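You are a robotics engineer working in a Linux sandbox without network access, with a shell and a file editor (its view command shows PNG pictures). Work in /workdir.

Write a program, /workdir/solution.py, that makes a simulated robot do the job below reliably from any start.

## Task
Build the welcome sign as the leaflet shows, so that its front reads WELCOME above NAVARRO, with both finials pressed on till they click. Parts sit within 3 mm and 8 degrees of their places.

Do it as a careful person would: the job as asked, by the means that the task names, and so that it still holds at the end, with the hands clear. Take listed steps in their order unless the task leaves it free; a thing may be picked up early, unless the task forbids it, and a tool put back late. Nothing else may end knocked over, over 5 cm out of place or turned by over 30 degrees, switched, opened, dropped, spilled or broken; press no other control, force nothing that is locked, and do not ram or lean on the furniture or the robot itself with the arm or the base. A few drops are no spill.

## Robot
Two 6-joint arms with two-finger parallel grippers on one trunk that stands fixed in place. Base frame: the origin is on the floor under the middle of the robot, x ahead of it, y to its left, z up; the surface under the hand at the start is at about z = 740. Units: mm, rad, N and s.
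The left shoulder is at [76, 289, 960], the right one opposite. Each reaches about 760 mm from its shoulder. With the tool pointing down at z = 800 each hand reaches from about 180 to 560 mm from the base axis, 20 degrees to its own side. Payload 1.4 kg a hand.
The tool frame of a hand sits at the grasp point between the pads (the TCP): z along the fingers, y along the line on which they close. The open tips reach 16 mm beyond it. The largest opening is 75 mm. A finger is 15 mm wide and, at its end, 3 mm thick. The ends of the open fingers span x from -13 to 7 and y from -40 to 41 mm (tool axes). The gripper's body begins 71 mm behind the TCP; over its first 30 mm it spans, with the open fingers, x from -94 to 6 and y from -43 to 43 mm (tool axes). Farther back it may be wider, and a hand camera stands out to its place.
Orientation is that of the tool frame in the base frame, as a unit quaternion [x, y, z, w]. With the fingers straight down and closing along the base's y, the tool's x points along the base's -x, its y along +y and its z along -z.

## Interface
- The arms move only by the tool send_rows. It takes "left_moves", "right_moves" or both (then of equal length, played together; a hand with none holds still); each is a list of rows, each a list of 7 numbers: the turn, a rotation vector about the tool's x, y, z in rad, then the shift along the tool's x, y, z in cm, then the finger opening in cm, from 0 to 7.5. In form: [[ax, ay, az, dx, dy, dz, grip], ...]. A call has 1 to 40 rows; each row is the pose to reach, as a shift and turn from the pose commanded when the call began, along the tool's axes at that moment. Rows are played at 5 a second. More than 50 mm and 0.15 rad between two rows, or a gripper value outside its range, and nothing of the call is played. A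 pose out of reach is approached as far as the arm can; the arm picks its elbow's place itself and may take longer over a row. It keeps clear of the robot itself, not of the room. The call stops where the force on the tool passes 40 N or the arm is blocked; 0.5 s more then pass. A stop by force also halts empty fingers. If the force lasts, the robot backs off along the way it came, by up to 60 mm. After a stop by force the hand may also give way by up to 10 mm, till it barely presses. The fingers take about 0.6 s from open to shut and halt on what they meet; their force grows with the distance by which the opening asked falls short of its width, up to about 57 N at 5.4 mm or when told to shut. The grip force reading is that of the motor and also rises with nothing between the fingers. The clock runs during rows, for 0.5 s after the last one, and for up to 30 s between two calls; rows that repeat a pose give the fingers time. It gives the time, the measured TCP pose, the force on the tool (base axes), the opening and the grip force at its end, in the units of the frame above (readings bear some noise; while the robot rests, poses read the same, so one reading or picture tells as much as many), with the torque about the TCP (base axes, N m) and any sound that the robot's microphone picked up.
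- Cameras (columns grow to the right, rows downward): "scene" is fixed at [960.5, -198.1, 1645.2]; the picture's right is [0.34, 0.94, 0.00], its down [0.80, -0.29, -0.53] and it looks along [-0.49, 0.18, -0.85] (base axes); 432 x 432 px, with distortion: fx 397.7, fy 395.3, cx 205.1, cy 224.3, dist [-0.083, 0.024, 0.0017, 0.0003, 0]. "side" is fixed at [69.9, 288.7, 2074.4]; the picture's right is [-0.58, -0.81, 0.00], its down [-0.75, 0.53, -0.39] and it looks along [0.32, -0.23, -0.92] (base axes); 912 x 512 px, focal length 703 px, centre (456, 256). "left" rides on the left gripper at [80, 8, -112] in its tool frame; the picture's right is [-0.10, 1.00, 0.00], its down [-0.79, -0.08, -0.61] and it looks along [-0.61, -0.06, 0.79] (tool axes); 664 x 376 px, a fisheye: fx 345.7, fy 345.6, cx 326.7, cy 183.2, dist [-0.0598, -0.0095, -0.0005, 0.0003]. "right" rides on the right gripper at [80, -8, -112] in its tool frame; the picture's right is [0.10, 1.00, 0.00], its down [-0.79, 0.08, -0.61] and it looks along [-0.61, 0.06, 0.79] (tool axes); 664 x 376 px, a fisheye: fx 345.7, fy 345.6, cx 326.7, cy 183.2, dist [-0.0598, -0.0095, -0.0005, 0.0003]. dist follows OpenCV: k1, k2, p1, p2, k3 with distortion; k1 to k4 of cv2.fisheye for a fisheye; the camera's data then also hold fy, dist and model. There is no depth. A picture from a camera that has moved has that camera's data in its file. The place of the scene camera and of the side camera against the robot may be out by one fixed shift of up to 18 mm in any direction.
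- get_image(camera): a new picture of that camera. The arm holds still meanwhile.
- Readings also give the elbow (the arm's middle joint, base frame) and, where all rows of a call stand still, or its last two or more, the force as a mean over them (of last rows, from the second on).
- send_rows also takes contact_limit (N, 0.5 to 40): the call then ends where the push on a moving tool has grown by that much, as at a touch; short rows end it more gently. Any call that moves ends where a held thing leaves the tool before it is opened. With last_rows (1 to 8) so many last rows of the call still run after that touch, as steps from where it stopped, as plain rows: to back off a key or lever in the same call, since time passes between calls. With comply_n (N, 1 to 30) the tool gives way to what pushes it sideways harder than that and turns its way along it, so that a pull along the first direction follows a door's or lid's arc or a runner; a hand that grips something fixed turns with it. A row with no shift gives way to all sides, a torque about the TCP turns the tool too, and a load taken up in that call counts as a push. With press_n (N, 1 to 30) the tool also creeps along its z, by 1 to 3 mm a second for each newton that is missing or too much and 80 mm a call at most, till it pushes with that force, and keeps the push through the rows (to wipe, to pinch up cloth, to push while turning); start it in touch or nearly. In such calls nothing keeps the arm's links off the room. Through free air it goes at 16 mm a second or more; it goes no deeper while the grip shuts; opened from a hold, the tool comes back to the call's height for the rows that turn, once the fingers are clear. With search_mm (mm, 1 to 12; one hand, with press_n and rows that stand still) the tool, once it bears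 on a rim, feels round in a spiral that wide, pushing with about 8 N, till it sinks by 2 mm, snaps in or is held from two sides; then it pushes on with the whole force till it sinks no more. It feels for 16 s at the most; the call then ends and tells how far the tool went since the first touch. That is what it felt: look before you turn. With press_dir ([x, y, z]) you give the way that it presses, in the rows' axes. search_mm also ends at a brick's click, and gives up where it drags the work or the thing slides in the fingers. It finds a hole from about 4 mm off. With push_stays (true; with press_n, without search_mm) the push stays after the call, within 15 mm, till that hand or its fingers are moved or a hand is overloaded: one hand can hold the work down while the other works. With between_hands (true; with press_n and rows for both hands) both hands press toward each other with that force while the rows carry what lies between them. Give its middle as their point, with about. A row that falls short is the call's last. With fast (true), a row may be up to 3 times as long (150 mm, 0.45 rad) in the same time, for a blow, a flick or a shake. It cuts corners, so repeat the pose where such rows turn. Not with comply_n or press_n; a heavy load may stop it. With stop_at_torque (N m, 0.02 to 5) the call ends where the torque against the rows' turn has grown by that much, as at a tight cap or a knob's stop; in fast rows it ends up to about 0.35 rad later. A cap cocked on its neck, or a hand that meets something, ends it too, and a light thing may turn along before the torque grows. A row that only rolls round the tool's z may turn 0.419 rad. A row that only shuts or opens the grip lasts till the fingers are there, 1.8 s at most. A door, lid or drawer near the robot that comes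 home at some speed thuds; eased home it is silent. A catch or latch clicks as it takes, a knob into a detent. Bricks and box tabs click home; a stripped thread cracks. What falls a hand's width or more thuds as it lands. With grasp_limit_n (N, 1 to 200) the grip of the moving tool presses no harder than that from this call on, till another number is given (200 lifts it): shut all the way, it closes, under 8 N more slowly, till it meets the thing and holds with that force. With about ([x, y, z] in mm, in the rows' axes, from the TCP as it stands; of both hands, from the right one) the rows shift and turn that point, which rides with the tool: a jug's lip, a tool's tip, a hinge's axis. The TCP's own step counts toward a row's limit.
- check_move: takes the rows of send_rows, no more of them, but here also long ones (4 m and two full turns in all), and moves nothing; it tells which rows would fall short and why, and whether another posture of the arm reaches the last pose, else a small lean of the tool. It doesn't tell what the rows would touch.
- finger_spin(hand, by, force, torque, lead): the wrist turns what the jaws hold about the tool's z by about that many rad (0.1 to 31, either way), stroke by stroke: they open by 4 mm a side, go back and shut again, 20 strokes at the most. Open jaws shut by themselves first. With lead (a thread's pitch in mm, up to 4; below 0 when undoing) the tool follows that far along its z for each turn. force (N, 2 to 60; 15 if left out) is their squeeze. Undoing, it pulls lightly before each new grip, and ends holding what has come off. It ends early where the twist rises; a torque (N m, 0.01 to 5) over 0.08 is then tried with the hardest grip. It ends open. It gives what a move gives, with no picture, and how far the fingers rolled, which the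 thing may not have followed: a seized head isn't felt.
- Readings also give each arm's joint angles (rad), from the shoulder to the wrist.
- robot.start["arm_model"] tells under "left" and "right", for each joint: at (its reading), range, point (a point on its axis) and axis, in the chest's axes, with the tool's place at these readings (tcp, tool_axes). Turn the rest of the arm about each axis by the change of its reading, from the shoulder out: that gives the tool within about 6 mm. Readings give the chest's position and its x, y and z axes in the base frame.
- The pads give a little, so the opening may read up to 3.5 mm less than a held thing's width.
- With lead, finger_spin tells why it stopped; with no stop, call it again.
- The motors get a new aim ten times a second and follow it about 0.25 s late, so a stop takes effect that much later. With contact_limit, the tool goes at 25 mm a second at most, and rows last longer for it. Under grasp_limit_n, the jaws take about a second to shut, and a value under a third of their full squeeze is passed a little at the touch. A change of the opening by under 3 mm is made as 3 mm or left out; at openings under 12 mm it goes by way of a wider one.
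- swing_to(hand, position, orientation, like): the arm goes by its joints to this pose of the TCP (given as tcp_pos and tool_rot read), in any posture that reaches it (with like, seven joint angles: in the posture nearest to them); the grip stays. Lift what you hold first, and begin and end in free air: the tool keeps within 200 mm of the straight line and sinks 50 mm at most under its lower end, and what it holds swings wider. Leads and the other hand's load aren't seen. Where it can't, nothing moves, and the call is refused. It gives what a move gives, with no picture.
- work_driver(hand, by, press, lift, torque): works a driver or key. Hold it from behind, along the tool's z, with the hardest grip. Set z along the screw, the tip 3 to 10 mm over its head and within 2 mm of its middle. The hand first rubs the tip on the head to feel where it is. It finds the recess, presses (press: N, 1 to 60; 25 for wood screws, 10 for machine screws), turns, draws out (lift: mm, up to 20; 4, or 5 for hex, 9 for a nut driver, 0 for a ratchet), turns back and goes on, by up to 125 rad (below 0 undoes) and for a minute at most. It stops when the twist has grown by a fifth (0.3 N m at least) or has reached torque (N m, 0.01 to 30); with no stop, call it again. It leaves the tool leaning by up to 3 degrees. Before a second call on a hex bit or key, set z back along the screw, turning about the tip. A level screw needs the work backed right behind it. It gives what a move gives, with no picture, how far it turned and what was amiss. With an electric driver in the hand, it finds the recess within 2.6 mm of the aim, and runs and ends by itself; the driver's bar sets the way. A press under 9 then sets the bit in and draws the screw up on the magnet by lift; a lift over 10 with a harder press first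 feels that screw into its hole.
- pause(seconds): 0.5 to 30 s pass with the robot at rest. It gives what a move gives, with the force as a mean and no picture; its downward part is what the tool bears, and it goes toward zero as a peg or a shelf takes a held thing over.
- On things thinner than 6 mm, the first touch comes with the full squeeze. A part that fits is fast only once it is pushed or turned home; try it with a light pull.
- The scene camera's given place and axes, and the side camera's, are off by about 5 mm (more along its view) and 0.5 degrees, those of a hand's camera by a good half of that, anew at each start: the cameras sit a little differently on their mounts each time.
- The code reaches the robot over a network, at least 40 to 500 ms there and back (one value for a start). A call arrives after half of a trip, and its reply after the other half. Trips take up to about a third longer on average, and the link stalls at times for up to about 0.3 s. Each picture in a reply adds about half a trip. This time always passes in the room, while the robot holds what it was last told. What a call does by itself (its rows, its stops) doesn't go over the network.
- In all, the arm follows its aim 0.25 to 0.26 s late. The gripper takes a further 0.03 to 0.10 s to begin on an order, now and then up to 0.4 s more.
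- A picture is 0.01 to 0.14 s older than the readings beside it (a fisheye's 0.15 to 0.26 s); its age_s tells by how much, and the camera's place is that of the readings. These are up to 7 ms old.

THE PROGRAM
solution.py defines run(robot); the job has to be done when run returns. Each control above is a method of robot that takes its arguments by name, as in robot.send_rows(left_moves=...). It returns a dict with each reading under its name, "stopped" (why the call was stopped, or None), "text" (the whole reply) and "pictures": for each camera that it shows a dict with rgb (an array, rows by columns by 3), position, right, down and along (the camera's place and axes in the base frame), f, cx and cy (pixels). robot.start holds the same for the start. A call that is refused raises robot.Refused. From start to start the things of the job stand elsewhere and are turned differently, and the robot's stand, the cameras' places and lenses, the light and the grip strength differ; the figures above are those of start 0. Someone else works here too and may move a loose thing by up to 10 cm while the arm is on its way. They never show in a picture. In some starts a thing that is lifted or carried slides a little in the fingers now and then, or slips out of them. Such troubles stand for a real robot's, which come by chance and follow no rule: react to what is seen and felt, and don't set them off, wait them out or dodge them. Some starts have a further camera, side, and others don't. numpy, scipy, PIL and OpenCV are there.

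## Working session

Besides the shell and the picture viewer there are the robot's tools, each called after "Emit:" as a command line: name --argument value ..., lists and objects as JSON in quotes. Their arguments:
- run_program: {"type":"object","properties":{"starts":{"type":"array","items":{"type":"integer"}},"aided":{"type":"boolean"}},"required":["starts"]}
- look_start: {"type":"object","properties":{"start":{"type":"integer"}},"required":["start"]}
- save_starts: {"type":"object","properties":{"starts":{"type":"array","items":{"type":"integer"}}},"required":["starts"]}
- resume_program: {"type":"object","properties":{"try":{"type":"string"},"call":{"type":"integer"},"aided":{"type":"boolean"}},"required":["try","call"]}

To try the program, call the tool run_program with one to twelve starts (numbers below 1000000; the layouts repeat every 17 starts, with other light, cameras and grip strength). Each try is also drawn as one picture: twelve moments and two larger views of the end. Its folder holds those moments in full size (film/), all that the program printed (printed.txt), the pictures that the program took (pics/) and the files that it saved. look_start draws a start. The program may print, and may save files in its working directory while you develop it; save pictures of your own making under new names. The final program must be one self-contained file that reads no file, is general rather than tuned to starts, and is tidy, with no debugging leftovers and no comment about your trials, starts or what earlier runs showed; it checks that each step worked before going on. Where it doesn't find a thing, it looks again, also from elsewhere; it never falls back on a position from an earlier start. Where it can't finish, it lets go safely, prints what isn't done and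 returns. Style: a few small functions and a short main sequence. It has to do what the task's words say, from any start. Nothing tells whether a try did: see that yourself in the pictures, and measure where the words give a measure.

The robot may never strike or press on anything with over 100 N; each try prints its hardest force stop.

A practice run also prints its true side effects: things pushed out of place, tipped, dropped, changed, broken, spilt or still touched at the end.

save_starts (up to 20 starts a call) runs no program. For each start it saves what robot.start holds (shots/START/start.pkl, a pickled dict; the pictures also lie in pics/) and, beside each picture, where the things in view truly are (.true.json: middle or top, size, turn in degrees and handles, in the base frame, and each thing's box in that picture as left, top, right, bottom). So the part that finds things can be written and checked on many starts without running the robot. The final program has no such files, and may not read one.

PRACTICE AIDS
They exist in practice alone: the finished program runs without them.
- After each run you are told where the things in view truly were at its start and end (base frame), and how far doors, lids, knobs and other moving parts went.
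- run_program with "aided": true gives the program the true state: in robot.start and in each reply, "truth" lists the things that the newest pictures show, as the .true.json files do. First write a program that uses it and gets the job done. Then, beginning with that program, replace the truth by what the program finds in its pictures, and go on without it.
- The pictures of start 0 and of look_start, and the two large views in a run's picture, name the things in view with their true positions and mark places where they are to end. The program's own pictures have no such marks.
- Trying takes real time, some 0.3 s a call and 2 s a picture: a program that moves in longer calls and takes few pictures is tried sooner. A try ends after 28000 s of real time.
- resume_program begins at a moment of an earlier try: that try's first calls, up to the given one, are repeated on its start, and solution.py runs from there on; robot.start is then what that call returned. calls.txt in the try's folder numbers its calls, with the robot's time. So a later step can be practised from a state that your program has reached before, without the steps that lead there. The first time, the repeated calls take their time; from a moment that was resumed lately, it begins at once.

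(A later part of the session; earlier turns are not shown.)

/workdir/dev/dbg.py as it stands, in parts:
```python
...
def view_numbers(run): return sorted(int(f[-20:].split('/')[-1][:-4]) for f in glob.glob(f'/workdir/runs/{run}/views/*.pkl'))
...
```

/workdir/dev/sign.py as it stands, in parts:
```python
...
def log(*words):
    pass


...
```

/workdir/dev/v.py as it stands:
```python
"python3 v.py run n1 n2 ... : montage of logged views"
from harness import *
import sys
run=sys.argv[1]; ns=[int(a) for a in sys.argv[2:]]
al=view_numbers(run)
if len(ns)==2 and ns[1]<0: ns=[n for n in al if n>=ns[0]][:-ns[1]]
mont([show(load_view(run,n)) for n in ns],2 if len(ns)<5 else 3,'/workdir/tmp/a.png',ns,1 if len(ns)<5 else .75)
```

Emit:
run_program --starts '[117,119,122,126,128,130,131]'

```text
start 117: the program ran to its end; ended at 1365 s after 552 calls; force stops 0; side effects: none; picture: runs/053_start117/film.png
truly, at the start (base frame, mm): sign base middle [524.0, -51.0, 753.0], turned -70.0 degrees; sign post middle [629.0, 274.0, 808.0], turned -96.0 degrees; sign post middle [622.0, 205.0, 808.0], turned -96.0 degrees; letter rail middle [315.0, -64.0, 751.0], turned -79.0 degrees; letter block middle [346.0, -342.0, 763.0], turned -127.0 degrees; letter block middle [343.0, 250.0, 763.0], turned -84.0 degrees; letter block middle [289.0, -330.0, 763.0], turned -99.0 degrees; letter block middle [322.0, 179.0, 763.0], turned -85.0 degrees; letter block middle [507.0, -265.0, 763.0], turned -72.0 degrees; letter block middle [473.0, 168.0, 763.0], turned -62.0 degrees; letter block middle [514.0, -373.0, 763.0], turned -75.0 degrees; letter block middle [437.0, 380.0, 763.0], turned -84.0 degrees; letter block middle [416.0, -334.0, 763.0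], turned -119.0 degrees; letter block middle [405.0, 250.0, 763.0], turned -121.0 degrees; letter block middle [517.0, 216.0, 763.0], turned -66.0 degrees; letter block middle [380.0, -269.0, 763.0], turned -69.0 degrees
truly, at the end (base frame, mm): sign base middle [440.0, -35.0, 753.0], turned -91.0 degrees; sign post middle [475.0, 114.0, 808.0], turned 179.0 degrees; sign post middle [471.0, -186.0, 808.0], turned 179.0 degrees; letter rail middle [473.0, -35.0, 843.0], turned -91.0 degrees; letter block middle [475.0, 79.0, 865.0], turned -91.0 degrees; letter block middle [474.0, 41.0, 865.0], turned -91.0 degrees; letter block middle [473.0, 3.0, 865.0], turned -91.0 degrees; letter block middle [473.0, -35.0, 865.0], turned -92.0 degrees; letter block middle [404.0, -149.0, 777.0], turned -91.0 degrees; letter block middle [472.0, -111.0, 865.0], turned -91.0 degrees; letter block middle [471.0, -150.0, 865.0], turned -91.0 degrees; letter block middle [407.0, 80.0, 777.0], turned -93.0 degrees; letter block middle [405.0, -34.0, 777.0], turned -92.0 degrees; letter block middle [407.0, 4.0, 777.0], turned -91.0 degrees; letter block middle [407.0, 42.0, 777.0], turned -91.0 degrees; letter block middle [405.0, -110.0, 777.0], turned -91.0 degrees
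[381 898s] TROUBLE the letter W has slid in the fingers
[548 1350s]    reads letter L L 0.57
The sign is built.

start 119: the program ran to its end; ended at 1197 s after 515 calls; force stops 0; side effects: none; picture: runs/053_start119/film.png
truly, at the start (base frame, mm): sign base middle [576.0, 4.0, 753.0], turned -97.0 degrees; sign post middle [619.0, 319.0, 808.0], turned -104.0 degrees; sign post middle [602.0, 251.0, 808.0], turned -104.0 degrees; letter rail middle [365.0, -38.0, 751.0], turned -82.0 degrees; letter block middle [603.0, -322.0, 763.0], turned -83.0 degrees; letter block middle [514.0, 339.0, 763.0], turned -91.0 degrees; letter block middle [373.0, -401.0, 763.0], turned -73.0 degrees; letter block middle [320.0, 264.0, 763.0], turned -58.0 degrees; letter block middle [454.0, -175.0, 763.0], turned -63.0 degrees; letter block middle [503.0, 218.0, 763.0], turned -69.0 degrees; letter block middle [463.0, -269.0, 763.0], turned -80.0 degrees; letter block middle [464.0, 428.0, 763.0], turned -89.0 degrees; letter block middle [513.0, -247.0, 763.0], turned -61.0 degrees; letter block middle [375.0, 314.0, 763.0], turned -112.0 degrees; letter block middle [495.0, 284.0, 763.0], turned -103.0 degrees; letter block middle [583.0, -238.0, 763.0], turned -108.0 degrees
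truly, at the end (base frame, mm): sign base middle [453.0, 1.0, 753.0], turned -79.0 degrees; sign post middle [458.0, 154.0, 808.0], turned -79.0 degrees; sign post middle [515.0, -140.0, 808.0], turned -169.0 degrees; letter rail middle [486.0, 7.0, 843.0], turned -79.0 degrees; letter block middle [464.0, 119.0, 865.0], turned -79.0 degrees; letter block middle [472.0, 82.0, 865.0], turned -79.0 degrees; letter block middle [479.0, 45.0, 865.0], turned -79.0 degrees; letter block middle [487.0, 7.0, 865.0], turned -79.0 degrees; letter block middle [442.0, -118.0, 777.0], turned -79.0 degrees; letter block middle [501.0, -67.0, 865.0], turned -79.0 degrees; letter block middle [508.0, -104.0, 865.0], turned -79.0 degrees; letter block middle [398.0, 106.0, 777.0], turned -80.0 degrees; letter block middle [420.0, -6.0, 777.0], turned -80.0 degrees; letter block middle [413.0, 32.0, 777.0], turned -79.0 degrees; letter block middle [406.0, 69.0, 777.0], turned -81.0 degrees; letter block middle [435.0, -80.0, 777.0], turned -79.0 degrees
[511 1182s]    reads letter C C 0.53
The sign is built.

start 122: the program ran to its end; ended at 1473 s after 541 calls; force stops 0; side effects: none; picture: runs/053_start122/film.png
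truly, at the start (base frame, mm): sign base middle [518.0, -51.0, 753.0], turned -94.0 degrees; sign post middle [567.0, 251.0, 808.0], turned -97.0 degrees; sign post middle [558.0, 182.0, 808.0], turned -97.0 degrees; letter rail middle [337.0, -97.0, 751.0], turned -102.0 degrees; letter block middle [583.0, -372.0, 763.0], turned -100.0 degrees; letter block middle [434.0, 279.0, 763.0], turned -109.0 degrees; letter block middle [330.0, -460.0, 763.0], turned -110.0 degrees; letter block middle [275.0, 141.0, 763.0], turned -55.0 degrees; letter block middle [428.0, -291.0, 763.0], turned -78.0 degrees; letter block middle [437.0, 197.0, 763.0], turned -86.0 degrees; letter block middle [258.0, -282.0, 763.0], turned -74.0 degrees; letter block middle [374.0, 379.0, 763.0], turned -117.0 degrees; letter block middle [398.0, -348.0, 763.0], turned -90.0 degrees; letter block middle [297.0, 307.0, 763.0], turned -105.0 degrees; letter block middle [485.0, 236.0, 763.0], turned -66.0 degrees; letter block middle [526.0, -309.0, 763.0], turned -122.0 degrees
truly, at the end (base frame, mm): sign base middle [447.0, -25.0, 753.0], turned -99.0 degrees; sign post middle [503.0, 118.0, 808.0], turned -99.0 degrees; sign post middle [457.0, -179.0, 808.0], turned 171.0 degrees; letter rail middle [479.0, -30.0, 843.0], turned -99.0 degrees; letter block middle [497.0, 82.0, 865.0], turned -99.0 degrees; letter block middle [491.0, 45.0, 865.0], turned -99.0 degrees; letter block middle [485.0, 7.0, 865.0], turned -99.0 degrees; letter block middle [479.0, -30.0, 865.0], turned -99.0 degrees; letter block middle [396.0, -133.0, 777.0], turned -99.0 degrees; letter block middle [468.0, -106.0, 865.0], turned -98.0 degrees; letter block middle [462.0, -143.0, 865.0], turned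 -99.0 degrees; letter block middle [430.0, 93.0, 777.0], turned -100.0 degrees; letter block middle [413.0, -20.0, 777.0], turned -100.0 degrees; letter block middle [419.0, 18.0, 777.0], turned -99.0 degrees; letter block middle [425.0, 55.0, 777.0], turned -98.0 degrees; letter block middle [402.0, -95.0, 777.0], turned -99.0 degrees
[537 1456s]    reads letter E E 0.53
The sign is built.

start 126: the program ran to its end; ended at 1204 s after 530 calls; force stops 1, the hardest at 40 N; side effects: none; picture: runs/053_start126/film.png
truly, at the start (base frame, mm): sign base middle [555.0, 49.0, 753.0], turned -107.0 degrees; sign post middle [593.0, 404.0, 808.0], turned -94.0 degrees; sign post middle [589.0, 334.0, 808.0], turned -94.0 degrees; letter rail middle [382.0, 17.0, 751.0], turned -88.0 degrees; letter block middle [480.0, -305.0, 763.0], turned -60.0 degrees; letter block middle [486.0, 386.0, 763.0], turned -100.0 degrees; letter block middle [454.0, -386.0, 763.0], turned -94.0 degrees; letter block middle [381.0, 317.0, 763.0], turned -67.0 degrees; letter block middle [558.0, -180.0, 763.0], turned -92.0 degrees; letter block middle [483.0, 267.0, 763.0], turned -97.0 degrees; letter block middle [402.0, -239.0, 763.0], turned -92.0 degrees; letter block middle [482.0, 476.0, 763.0], turned -93.0 degrees; letter block middle [562.0, -304.0, 763.0], turned -76.0 degrees; letter block middle [435.0, 385.0, 763.0], turned -122.0 degrees; letter block middle [520.0, 291.0, 763.0], turned -94.0 degrees; letter block middle [468.0, -209.0, 763.0], turned -102.0 degrees
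truly, at the end (base frame, mm): sign base middle [445.0, 15.0, 753.0], turned -90.0 degrees; sign post middle [478.0, 166.0, 808.0], turned -90.0 degrees; sign post middle [479.0, -135.0, 808.0], turned -180.0 degrees; letter rail middle [478.0, 16.0, 843.0], turned -90.0 degrees; letter block middle [478.0, 130.0, 865.0], turned -89.0 degrees; letter block middle [478.0, 92.0, 865.0], turned -90.0 degrees; letter block middle [478.0, 54.0, 865.0], turned -90.0 degrees; letter block middle [478.0, 16.0, 865.0], turned -90.0 degrees; letter block middle [411.0, -99.0, 777.0], turned -89.0 degrees; letter block middle [479.0, -60.0, 865.0], turned -90.0 degrees; letter block middle [478.0, -98.0, 865.0], turned -90.0 degrees; letter block middle [411.0, 129.0, 777.0], turned -90.0 degrees; letter block middle [411.0, 16.0, 777.0], turned -92.0 degrees; letter block middle [410.0, 54.0, 777.0], turned -91.0 degrees; letter block middle [411.0, 92.0, 777.0], turned -91.0 degrees; letter block middle [411.0, -60.0, 777.0], turned -90.0 degrees
[103 166s] TROUBLE stopped in row 2 (left hand): the force on the tool passed its limit at 40 N (the readings are from after the stop); the commanded 
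[526 1189s]    reads letter L L 0.58
The sign is built.

start 128: the program ran to its end; ended at 1296 s after 564 calls; force stops 0; side effects: none; picture: runs/053_start128/film.png
truly, at the start (base frame, mm): sign base middle [567.0, 38.0, 753.0], turned -74.0 degrees; sign post middle [617.0, 367.0, 808.0], turned -97.0 degrees; sign post middle [608.0, 298.0, 808.0], turned -97.0 degrees; letter rail middle [367.0, 99.0, 751.0], turned -85.0 degrees; letter block middle [499.0, -323.0, 763.0], turned -124.0 degrees; letter block middle [477.0, 429.0, 763.0], turned -103.0 degrees; letter block middle [375.0, -282.0, 763.0], turned -105.0 degrees; letter block middle [358.0, 351.0, 763.0], turned -123.0 degrees; letter block middle [482.0, -203.0, 763.0], turned -111.0 degrees; letter block middle [495.0, 253.0, 763.0], turned -100.0 degrees; letter block middle [561.0, -199.0, 763.0], turned -112.0 degrees; letter block middle [541.0, 422.0, 763.0], turned -106.0 degrees; letter block middle [436.0, -329.0, 763.0], turned -112.0 degrees; letter block middle [419.0, 444.0, 763.0], turned -105.0 degrees; letter block middle [447.0, 371.0, 763.0], turned -121.0 degrees; letter block middle [410.0, -212.0, 763.0], turned -101.0 degrees
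truly, at the end (base frame, mm): sign base middle [484.0, 10.0, 753.0], turned -88.0 degrees; sign post middle [512.0, 161.0, 808.0], turned -88.0 degrees; sign post middle [524.0, -139.0, 808.0], turned -177.0 degrees; letter rail middle [518.0, 12.0, 843.0], turned -88.0 degrees; letter block middle [513.0, 126.0, 865.0], turned -88.0 degrees; letter block middle [515.0, 88.0, 865.0], turned -88.0 degrees; letter block middle [516.0, 50.0, 865.0], turned -88.0 degrees; letter block middle [518.0, 12.0, 865.0], turned -88.0 degrees; letter block middle [455.0, -106.0, 777.0], turned -88.0 degrees; letter block middle [521.0, -64.0, 865.0], turned -88.0 degrees; letter block middle [522.0, -102.0, 865.0], turned -88.0 degrees; letter block middle [446.0, 123.0, 777.0], turned -89.0 degrees; letter block middle [450.0, 9.0, 777.0], turned -89.0 degrees; letter block middle [449.0, 47.0, 777.0], turned -89.0 degrees; letter block middle [447.0, 85.0, 777.0], turned -90.0 degrees; letter block middle [453.0, -67.0, 777.0], turned -89.0 degrees
[324 716s] TROUBLE the fingers did not close on the finial
[560 1280s]    reads letter L L 0.56
The sign is built.

start 130: the program ran to its end; ended at 1312 s after 532 calls; force stops 0; side effects: none; picture: runs/053_start130/film.png
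truly, at the start (base frame, mm): sign base middle [474.0, -74.0, 753.0], turned -89.0 degrees; sign post middle [690.0, 257.0, 808.0], turned -101.0 degrees; sign post middle [676.0, 188.0, 808.0], turned -101.0 degrees; letter rail middle [331.0, -89.0, 751.0], turned -100.0 degrees; letter block middle [527.0, -355.0, 763.0], turned -67.0 degrees; letter block middle [347.0, 294.0, 763.0], turned -63.0 degrees; letter block middle [389.0, -457.0, 763.0], turned -109.0 degrees; letter block middle [396.0, 262.0, 763.0], turned -113.0 degrees; letter block middle [581.0, -193.0, 763.0], turned -110.0 degrees; letter block middle [571.0, 160.0, 763.0], turned -93.0 degrees; letter block middle [294.0, -297.0, 763.0], turned -68.0 degrees; letter block middle [475.0, 355.0, 763.0], turned -79.0 degrees; letter block middle [416.0, -403.0, 763.0], turned -119.0 degrees; letter block middle [353.0, 235.0, 763.0], turned -98.0 degrees; letter block middle [396.0, 133.0, 763.0], turned -117.0 degrees; letter block middle [430.0, -337.0, 763.0], turned -56.0 degrees
truly, at the end (base frame, mm): sign base middle [472.0, -75.0, 753.0], turned -90.0 degrees; sign post middle [504.0, 76.0, 808.0], turned -90.0 degrees; sign post middle [506.0, -224.0, 808.0], turned 90.0 degrees; letter rail middle [505.0, -74.0, 843.0], turned -90.0 degrees; letter block middle [504.0, 40.0, 865.0], turned -90.0 degrees; letter block middle [505.0, 3.0, 865.0], turned -90.0 degrees; letter block middle [505.0, -36.0, 865.0], turned -90.0 degrees; letter block middle [505.0, -73.0, 865.0], turned -90.0 degrees; letter block middle [438.0, -189.0, 777.0], turned -90.0 degrees; letter block middle [505.0, -149.0, 865.0], turned -90.0 degrees; letter block middle [505.0, -188.0, 865.0], turned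 -89.0 degrees; letter block middle [436.0, 39.0, 777.0], turned -90.0 degrees; letter block middle [437.0, -75.0, 777.0], turned -91.0 degrees; letter block middle [438.0, -37.0, 777.0], turned -90.0 degrees; letter block middle [437.0, 1.0, 777.0], turned -91.0 degrees; letter block middle [438.0, -151.0, 777.0], turned -90.0 degrees
[528 1297s]    reads letter M M 0.43
The sign is built.

start 131: the program ran to its end; ended at 1342 s after 584 calls; force stops 0; side effects: none; picture: runs/053_start131/film.png
truly, at the start (base frame, mm): sign base middle [573.0, -14.0, 753.0], turned -74.0 degrees; sign post middle [623.0, 353.0, 808.0], turned -104.0 degrees; sign post middle [606.0, 285.0, 808.0], turned -104.0 degrees; letter rail middle [378.0, -53.0, 751.0], turned -101.0 degrees; letter block middle [644.0, -240.0, 763.0], turned -82.0 degrees; letter block middle [477.0, 372.0, 763.0], turned -81.0 degrees; letter block middle [563.0, -446.0, 763.0], turned -94.0 degrees; letter block middle [578.0, 205.0, 763.0], turned -72.0 degrees; letter block middle [496.0, -230.0, 763.0], turned -91.0 degrees; letter block middle [528.0, 199.0, 763.0], turned -89.0 degrees; letter block middle [443.0, -259.0, 763.0], turned -112.0 degrees; letter block middle [429.0, 326.0, 763.0], turned -90.0 degrees; letter block middle [431.0, -381.0, 763.0], turned -55.0 degrees; letter block middle [355.0, 336.0, 763.0], turned -69.0 degrees; letter block middle [419.0, 193.0, 763.0], turned -110.0 degrees; letter block middle [393.0, -262.0, 763.0], turned -124.0 degrees
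truly, at the end (base frame, mm): sign base middle [444.0, -25.0, 753.0], turned -90.0 degrees; sign post middle [476.0, 125.0, 808.0], turned -90.0 degrees; sign post middle [479.0, -175.0, 808.0], turned 91.0 degrees; letter rail middle [478.0, -24.0, 843.0], turned -90.0 degrees; letter block middle [477.0, 90.0, 865.0], turned -90.0 degrees; letter block middle [477.0, 52.0, 865.0], turned -90.0 degrees; letter block middle [477.0, 14.0, 865.0], turned -90.0 degrees; letter block middle [477.0, -24.0, 865.0], turned -90.0 degrees; letter block middle [410.0, -139.0, 777.0], turned -89.0 degrees; letter block middle [478.0, -100.0, 865.0], turned -90.0 degrees; letter block middle [478.0, -139.0, 865.0], turned -90.0 degrees; letter block middle [409.0, 89.0, 777.0], turned -90.0 degrees; letter block middle [410.0, -25.0, 777.0], turned -91.0 degrees; letter block middle [410.0, 12.0, 777.0], turned -89.0 degrees; letter block middle [409.0, 51.0, 777.0], turned -91.0 degrees; letter block middle [410.0, -101.0, 777.0], turned -91.0 degrees
[84 132s] TROUBLE the rail is not where it was
[434 966s] TROUBLE the letter E is not where it was
[580 1327s]    reads letter E E 0.54
The sign is built.
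```

```bash
cd /workdir; cp tmp/final_051.py solution.py; for d in runs/053_*; do echo "=== $d"; grep -B7 -A1 TROUBLE $d/log.txt | cut -c1-175; done
```

```text
=== runs/053_start117
[374 885s]    settled [ 1.18 -0.18  0.41] [ 0.08 -0.1   0.05 -0.06 -0.01 -0.11]
[375 885s]    sight letter W [ 0.1   9.15  1.83 -0.03 -0.03 -5.91] 0.83 58
[376 888s]    at grip [-0.02 -1.24 -0.25  0.41  0.18  0.2 ]
[377 890s]    gripped 31.30 [-0.69 -0.75  0.1   0.39  0.04  0.24]
[379 892s]    sight letter W [ 0.11  5.97 -2.15 -0.15  0.1  -0.18] 0.81 47
[379 892s]    reads letter W W 0.42
[381 898s]    sight letter W [ 0.09  0.88 -0.92 -1.64  0.07  0.11] 0.90 49
[381 898s] TROUBLE the letter W has slid in the fingers
[384 907s]    sight letter W [-0.2  -0.12  0.4  -0.39  0.16 -0.06] 0.71 49
=== runs/053_start119
=== runs/053_start122
=== runs/053_start126
[97 152s] == advance 19
[97 152s] take base left [560.9  49.  766. ]/-107.4/0.0 lean 30.00 final True
[99 158s]    settled [-4.04  0.27 -5.68] [ 0.06 -0.43 -0.28 -0.21  0.24  0.08]
[100 161s]    settled [-0.19  0.3   0.03] [ 0.05 -0.17 -0.04 -0.13 -0.11  0.04]
[101 161s]    sight base [-0.13  1.19  0.51  0.03  0.01 -0.09] 0.96 466
[102 165s]    at grip [-0.11  0.01  0.1  -0.2  -0.16  0.19]
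[103] send_rows stopped=stopped in row 2 (left hand): the force on the tool passed its limit at 40 N (the readings are from after the  {}
[103 166s] TROUBLE stopped in row 2 (left hand): the force on the tool passed its limit at 40 N (the readings are from after the stop); the commanded pose is now the measured 
[111 179s]    sight base [-0.3  -0.25 -0.15  0.02  0.03 -0.08] 0.99 470
=== runs/053_start128
[319 705s]    settled [-2.01  2.68 -3.38] [ 0.04 -0.47 -0.18 -0.55  0.27 -0.11]
[320 708s]    settled [-1.98  1.62 -2.67] [ 0.12 -0.08 -0.5   0.11 -0.02  0.03]
[321 711s]    settled [-0.36  0.01 -0.66] [ 0.09 -0.08 -0.11  0.08 -0.06  0.13]
[322 711s]    sight finial [-0.99  4.67  4.18 -0.01  0.01 -0.06] 0.81 52
[323 714s]    at grip [-1.16 -0.53 -0.35  0.01 -0.11  0.13]
[324 716s]    gripped 0.00 [ 0.18 -0.72  0.42  0.08 -0.06 -0.04]
[324 716s] lost finial [ 356.7 -143.7  744.2]/159.1/0.0
[324 716s] TROUBLE the fingers did not close on the finial
[332 732s]    sight base [ 0.07 -1.04 -0.79 -0.09 -0.33 -0.69] 0.83 541
=== runs/053_start130
=== runs/053_start131
[80 114s]    seen post [615.8 284.2 749.5]/-103.6/0.2 0.83
[80 114s] found post [615.8 284.2 749.5]/-103.6/0.2 0.83
[80 114s] == advance 19
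[80 114s] take rail left [382.9 -55.8 762.4]/-101.8/0.2 lean 30.01 final True
[83 132s]    settled [ 0.12  1.05 -0.65] [0. 0. 0. 0. 0. 0.]
[84 132s]    sight rail [-0.64 -2.9   0.84 -0.19 -0.02  0.16] 0.44 371
[84 132s] lost rail [382.9 -55.8 762.4]/-101.8/0.2
[84 132s] TROUBLE the rail is not where it was
[90 144s]    sight base [-1.74 -0.72 -1.31 -0.13 -0.09  0.51] 0.99 448
--
[430 954s]    sight letter W [ 0.39  0.27  0.05  1.33  0.14 -0.68] 0.98 52
[430 954s]    sits letter W [ 0.39  0.27  0.05  1.33  0.14 -0.68]
[430 954s] == advance 6
[430 954s] take letter E left [494.2 371.3 740. ]/-82.5/0.3 lean 25.20 final True
[433 966s]    settled [-0.83  0.24  0.34] [-0.06 -0.12  0.22 -0.3  -0.05 -0.06]
[434 966s]    sight letter E [ -4.71 -13.6   -1.36   1.18   0.4    0.69] 0.96 70
[434 966s] lost letter E [480.1 374.2 738.6]/-81.8/1.4
[434 966s] TROUBLE the letter E is not where it was
[440 976s]    sight base [-0.19 -0.42 -2.12  0.17  0.01  0.46] 0.76 482
```

```bash
cd /workdir; cmp solution.py tmp/final_051.py && echo restored; sed -n '/^\[3[0-9][0-9] /p' runs/053_start128/log.txt | sed -n 1,45p | cut -c1-150; cd dev; python3 v.py 053_start128 $(python3 - <<'E'
from harness import *
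a=view_numbers('053_start128'); i=a.index(322); print(*a[i-2:i+1],a[i+2])
E
)
```

```text
restored
[301 654s]    sight base [-0.14  0.58  1.01  0.3  -0.04 -0.11] 0.82 177
[301 654s]    sight rail [ 0.13 -0.24  0.3  -0.64 -0.   -0.08] 0.94 373
[301 654s]    sits rail [ 0.13 -0.24  0.3  -0.64 -0.   -0.08]
[301 654s] == advance 9
[301 654s] take finial right [ 599.8 -254.3  740. ]/-90.2/0.0 lean 20.04 final True
[304 667s]    settled [-0.6   0.   -1.29] [-0.01  0.02 -0.3   0.05  0.06 -0.09]
[305 667s]    sight finial [-0.77 -2.24 -1.59  0.04 -0.07  0.45] 0.92 52
[306 670s]    at grip [ 1.36 -0.49  1.54  0.14  0.22 -0.09]
[307 672s]    gripped 22.90 [ 2.14 -0.3   1.01  0.14  0.34 -0.09]
[309 673s]    sight finial [ 0.36  0.76 -0.25  0.77 -0.47  0.01] 0.89 37
[309 673s]    to [ 361.7 -135.9  740. ]/-50.9/0.0
[311 680s]    sight finial [ 0.11 -0.77  0.99 -0.86 -0.11  0.01] 0.91 34
[312 684s]    settled [-0.1  -0.32  0.73] [-0.   -0.01 -0.05 -0.13  0.03 -0.05]
[313 687s]    sunk -0.46
[316 692s] == advance 9
[316 692s] take finial left [ 357.4 -139.   740. ]/159.1/0.0 lean 20.00 final True
[319 705s]    settled [-2.01  2.68 -3.38] [ 0.04 -0.47 -0.18 -0.55  0.27 -0.11]
[320 708s]    settled [-1.98  1.62 -2.67] [ 0.12 -0.08 -0.5   0.11 -0.02  0.03]
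[321 711s]    settled [-0.36  0.01 -0.66] [ 0.09 -0.08 -0.11  0.08 -0.06  0.13]
[322 711s]    sight finial [-0.99  4.67  4.18 -0.01  0.01 -0.06] 0.81 52
[323 714s]    at grip [-1.16 -0.53 -0.35  0.01 -0.11  0.13]
[324 716s]    gripped 0.00 [ 0.18 -0.72  0.42  0.08 -0.06 -0.04]
[324 716s] lost finial [ 356.7 -143.7  744.2]/159.1/0.0
[324 716s] TROUBLE the fingers did not close on the finial
[332 732s]    sight base [ 0.07 -1.04 -0.79 -0.09 -0.33 -0.69] 0.83 541
[341 746s]    sight base [ 0.45 -3.22 -1.62 -0.18 -0.37  0.91] 0.83 581
[341 746s] stray [376. -94. 751.]
[347 754s]    seen finial [376.6 -94.4 740.3]/-130.1/0.3 0.69
[347 754s]    seen finial [376.1 -95.1 742. ]/-130.0/1.6 0.68
[347 754s] found finial [376.6 -94.4 740.3]/-130.1/0.3 0.69
[347 754s] == advance 9
[347 754s] take finial left [376.6 -94.4 740.3]/-130.1/0.3 lean 14.96 final True
[350 769s]    settled [-0.1  -1.12  2.  ] [ 0.05 -0.08 -0.03 -0.    0.   -0.01]
[351 769s]    sight finial [ 0.98  1.02  3.5  -0.1  -0.07  0.31] 0.87 52
[352 772s]    at grip [ 0.5  -0.02  0.41  0.05  0.12  0.21]
[353 773s]    gripped 23.30 [ 0.9  -0.15  1.79  0.12 -0.03  0.2 ]
[355 775s]    sight finial [ 0.94  1.5  -0.09  1.75 -1.27 -0.01] 0.74 35
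[357 780s]    sight finial [-0.07 -0.64  0.91 -0.8  -0.71  0.08] 0.90 39
[357 780s]    sight rail [-2.16  3.53 -1.6   0.3   0.44 -0.42] 0.95 464
[357 780s]    miss [ 5.91 -6.08  9.78 -1.44 -1.34  0.26]
[358 783s]    settled [0.38 0.5  0.86] [ 0.02 -0.17 -0.15  0.09 -0.06 -0.01]
[359 783s]    sight finial [-0.1   0.    0.07  0.08 -0.16  0.03] 0.77 39
[359 783s]    sight rail [ 1.03 -0.56 -1.62  0.28  0.38 -0.08] 0.96 425
[359 783s]    miss [ 0.21 -0.25 -0.59  0.03 -0.21  0.11]
[360 788s]    peck [0. 0. 0. 0.] [6.32 6.32]
```

View /workdir/tmp/a.png

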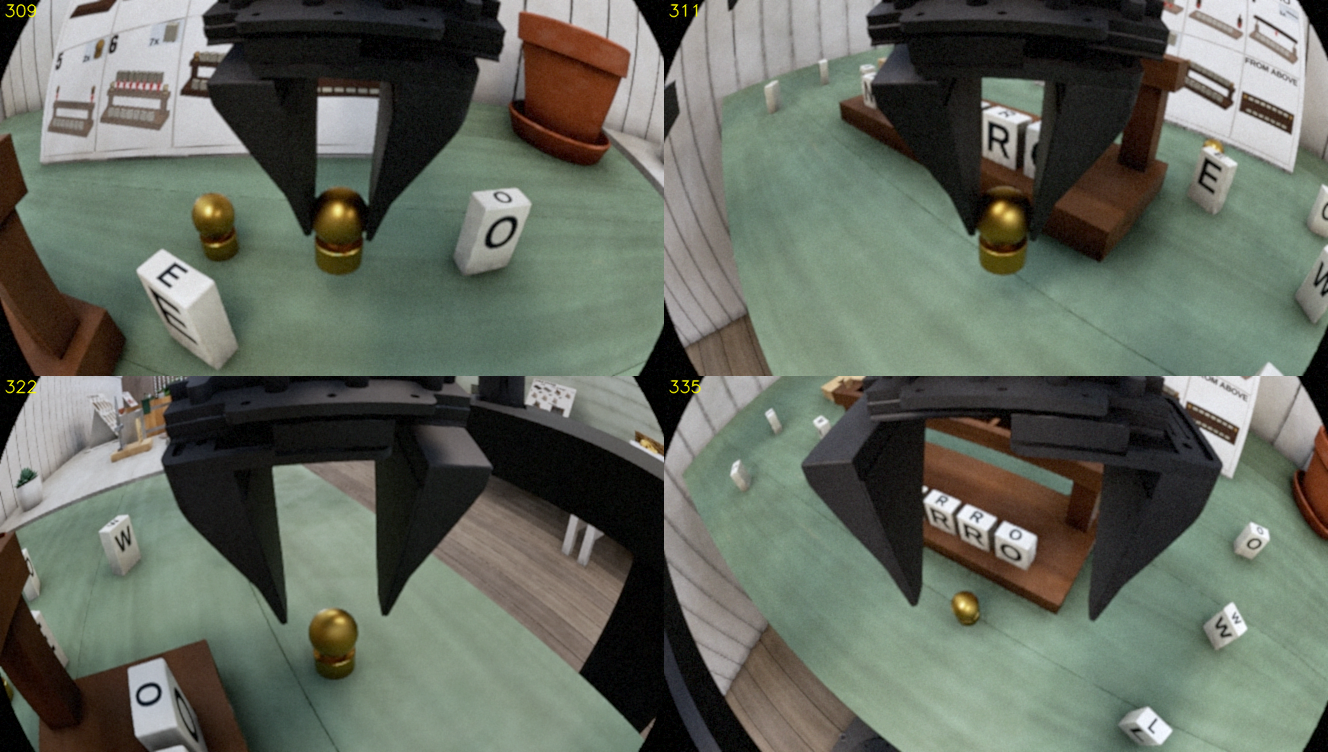

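```bash
cd /workdir/dev; cat > t83.py <<'E'
import glob,re,numpy as np
np.set_printoptions(precision=1,suppress=True,linewidth=200)
num=lambda s:np.array(re.findall(r'-?\d+\.?\d*(?:e-?\d+)?',s),float)
for f in sorted(glob.glob('/workdir/runs/04[0-5]*/log.txt')+glob.glob('/workdir/runs/053*/log.txt')):
    L=open(f).read().splitlines()
    for i,l in enumerate(L):
        if 'take finial' in l and float(num(l.split(']',1)[1])[2])<760:
            S=[m for m in L[i+1:i+12]]
            k=next((j for j,m in enumerate(S) if 'gripped' in m),None)
            if k is None: continue
            s1=[m for m in S[:k] if 'sight finial' in m]
            if not s1: continue
            a=num(s1[0].split('finial')[1]); g=num(S[k].split('gripped')[1]); z=num(l.split(']',1)[1])
            b=num(S[k+1].split('finial')[1]) if 'sight finial' in S[k+1] else None
            print(f.split('/')[-2],s1[0].split()[0][1:],l.split()[4],z[:2].round(),'lean',round(z[5]),'z',round(z[2]+a[2]-740,1),'share',a[6],'grip',g[0],g[1:4],'inhand',None if b is None else b[:3])
E
python3 t83.py | awk '{print}' | sort -t'z' -k2 -g | (head -8; echo ...; tail -28); python3 t83.py | wc -l
```

```text
045_start95 398 right [ 503. -270.] lean 20 z -3.7 share 0.83 grip 23.2 [0.1 0.2 0.4] inhand [-0.3  0.8  0.8]
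045_start95 383 right [ 720. -126.] lean 53 z -3.6 share 0.89 grip 23.2 [ 1.2 -0.3 -0.5] inhand [0.6 0.5 0.3]
045_start95 340 right [ 615. -186.] lean 20 z -3.2 share 0.93 grip 23.2 [ 0.8 -0.2  0.4] inhand [-0.1  0.3 -0.7]
045_start93 320 right [ 679. -279.] lean 53 z -2.9 share 0.94 grip 23.0 [1.7 1.6 0.5] inhand [-0.9  1.8  0.9]
040_start65 303 right [ 685. -170.] lean 53 z -2.7 share 0.74 grip 23.1 [ 2.6 -0.4 -0.3] inhand [-1.5 -0.1  1.6]
044_start72 376 right [ 542. -157.] lean 20 z -2.7 share 0.73 grip 23.4 [ 0.4  0.6 -0.7] inhand [ 0.5 16.3  7.5]
040_start65 370 right [ 740. -202.] lean 53 z -2.1 share 0.89 grip 23.1 [-1.1  0.9 -0.2] inhand [-1.4 -0.1  0.4]
044_start72 332 right [ 454. -417.] lean 20 z -2.1 share 0.62 grip 23.1 [ 1.6 -1.5  1.1] inhand [ 0.6  1.2 -0.3]
...
053_start126 333 left [ 354. -160.] lean 20 z 1.3 share 0.81 grip 23.6 [-0.  -0.4 -0.3] inhand [-0.2 -0.9  1. ]
053_start130 319 left [ 345. -166.] lean 20 z 1.3 share 0.91 grip 23.5 [ 2.7 -0.2  3. ] inhand [0.3 0.2 0.4]
040_start70 356 left [ 333. -167.] lean 20 z 1.5 share 0.83 grip 23.4 [1.2 0.3 0.8] inhand [-0.1  0.3  1.1]
045_start94 303 left [ 360. -123.] lean 20 z 1.9 share 0.85 grip 0.0 [-2.2 -0.4 -2.5] inhand None
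053_start119 314 left [ 368. -116.] lean 20 z 1.9 share 0.81 grip 23.4 [ 1.3 -1.7  1.7] inhand [1.6 0.3 0.6]
040_start63 335 left [315. -93.] lean 20 z 2.0 share 0.87 grip 23.4 [0.1 0.2 1.9] inhand [ 0.2 -0.2  0.5]
045_start96 373 left [ 334. -160.] lean 20 z 2.1 share 0.83 grip 23.1 [ 0.2 -0.9  0.7] inhand [ 0.2 -1.   0.3]
045_start97 338 left [315. -92.] lean 20 z 2.1 share 0.83 grip 23.3 [ 1.1 -1.1  0.8] inhand [0.2 0.6 0.2]
045_start89 329 left [295. -98.] lean 20 z 2.2 share 0.94 grip 23.3 [ 0.  -1.3  1.4] inhand [1.1 1.5 0.5]
053_start117 319 left [288. -55.] lean 20 z 2.2 share 0.89 grip 22.8 [ 0.8 -2.4  2.3] inhand [2.  0.7 0.3]
040_start68 316 left [ 362. -124.] lean 20 z 2.4 share 0.72 grip 23.0 [1.2 0.3 2.1] inhand [ 0.2 -1.3  0.2]
045_start91 360 left [ 388. -140.] lean 20 z 2.4 share 0.81 grip 23.4 [-0.   0.5  0.3] inhand [-0.1 -0.6  1.1]
040_start69 322 left [ 348. -136.] lean 20 z 2.6 share 0.94 grip 23.5 [0.1 0.1 0.3] inhand [-0.1 -0.2 -0.5]
040_start67 352 left [316. -92.] lean 20 z 2.7 share 0.85 grip 22.9 [0.4 0.  0.4] inhand [-0.6 -0.1 -0.1]
045_start94 332 left [277. -78.] lean 15 z 2.7 share 0.88 grip 23.4 [0.8 0.1 0.5] inhand [-0.3 -0.8  0.3]
053_start131 361 left [ 319. -112.] lean 20 z 2.8 share 0.85 grip 22.7 [3.5 0.2 2.5] inhand [-0.1  0.1  0.1]
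044_start72 349 left [ 303. -179.] lean 20 z 2.9 share 0.83 grip 23.4 [3.  0.5 1.5] inhand [ 0.3 -1.3  0.2]
044_start85 316 left [ 358. -124.] lean 20 z 2.9 share 0.87 grip 23.1 [-0.5 -0.4  0.3] inhand [0.2 0.  0.6]
040_start66 351 left [ 310. -101.] lean 20 z 3.1 share 0.94 grip 23.5 [ 0.6 -0.3  0.1] inhand [0.4 0.1 0.4]
040_start71 301 left [ 300. -184.] lean 20 z 3.6 share 0.84 grip 23.1 [3.2 0.5 3. ] inhand [ 0.1 -0.6  1. ]
053_start128 351 left [377. -94.] lean 15 z 3.8 share 0.87 grip 23.3 [ 0.9 -0.1  1.8] inhand [ 0.9  1.5 -0.1]
053_start122 308 left [ 277. -197.] lean 20 z 4.0 share 0.83 grip 23.0 [ 2.9 -0.9  3.2] inhand [ 0.4 -0.1  0.8]
053_start128 322 left [ 357. -139.] lean 20 z 4.2 share 0.81 grip 0.0 [ 0.2 -0.7  0.4] inhand None
045_start90 363 left [ 369. -163.] lean 20 z 4.3 share 0.92 grip 23.0 [-0.9  0.3 -0.5] inhand [-0.4 -0.3  0.5]
044_start83 332 left [ 297. -186.] lean 20 z 4.8 share 0.91 grip 23.2 [-1.1 -0.2 -0.8] inhand [ 0.4 -0.4  0.8]
044_start72 422 right [ 552. -136.] lean 1 z 5.5 share 0.83 grip 23.1 [ 0.6  0.8 -1.1] inhand [-0.9 -0.5 -1.1]
044_start72 498 right [ 407. -312.] lean 34 z 8.3 share 0.9 grip 23.4 [-0.1  0.4 -0.1] inhand [0.9 0.1 0.2]
044_start72 437 right [ 456. -334.] lean 34 z 8.4 share 0.8 grip 23.4 [-0.1 -0.2  0.7] inhand [-0.7 -0.1  0. ]
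95
```

```bash
cd /workdir; cmp solution.py tmp/final_051.py && echo same; wc solution.py; ls; ls runs 2>/dev/null | tail; cat dev/ends2.py
```

```text
same
  2106  13054 101856 solution.py
__pycache__
dev
pics
runs
shots
solution.py
src
start0
tmp
052_start130
052_start131
052_start132
053_start117
053_start119
053_start122
053_start126
053_start128
053_start130
053_start131
"last two inspection views of each start of a run, and the calls at which the arms were parked"
from harness import *
runs=sorted((d.split('/')[-1] for d in glob.glob(f'/workdir/runs/{sys.argv[1]}_start*')),key=lambda r:int(r[9:]))
ims=[]
for r in runs:
    fs=sorted(glob.glob(f'/workdir/runs/{r}/pics/*_left.png')+glob.glob(f'/workdir/runs/{r}/pics/*_right.png'),key=lambda f:int(f.split('/')[-1].split('_')[0]))
    a,b=(cv2.imread(f)[::-1,::-1,::-1] for f in fs[-2:])
    ims.append(np.ascontiguousarray(np.vstack([b[180:340,90:580],a[130:350,90:580]])))
    sw=[l.split()[0] for l in open(f'/workdir/runs/{r}/calls.txt') if 'swing_to' in l]
    print(r,'parked at',sw[2:-2])
mont(ims,3,'/workdir/tmp/a.png',[r[4:] for r in runs])
```

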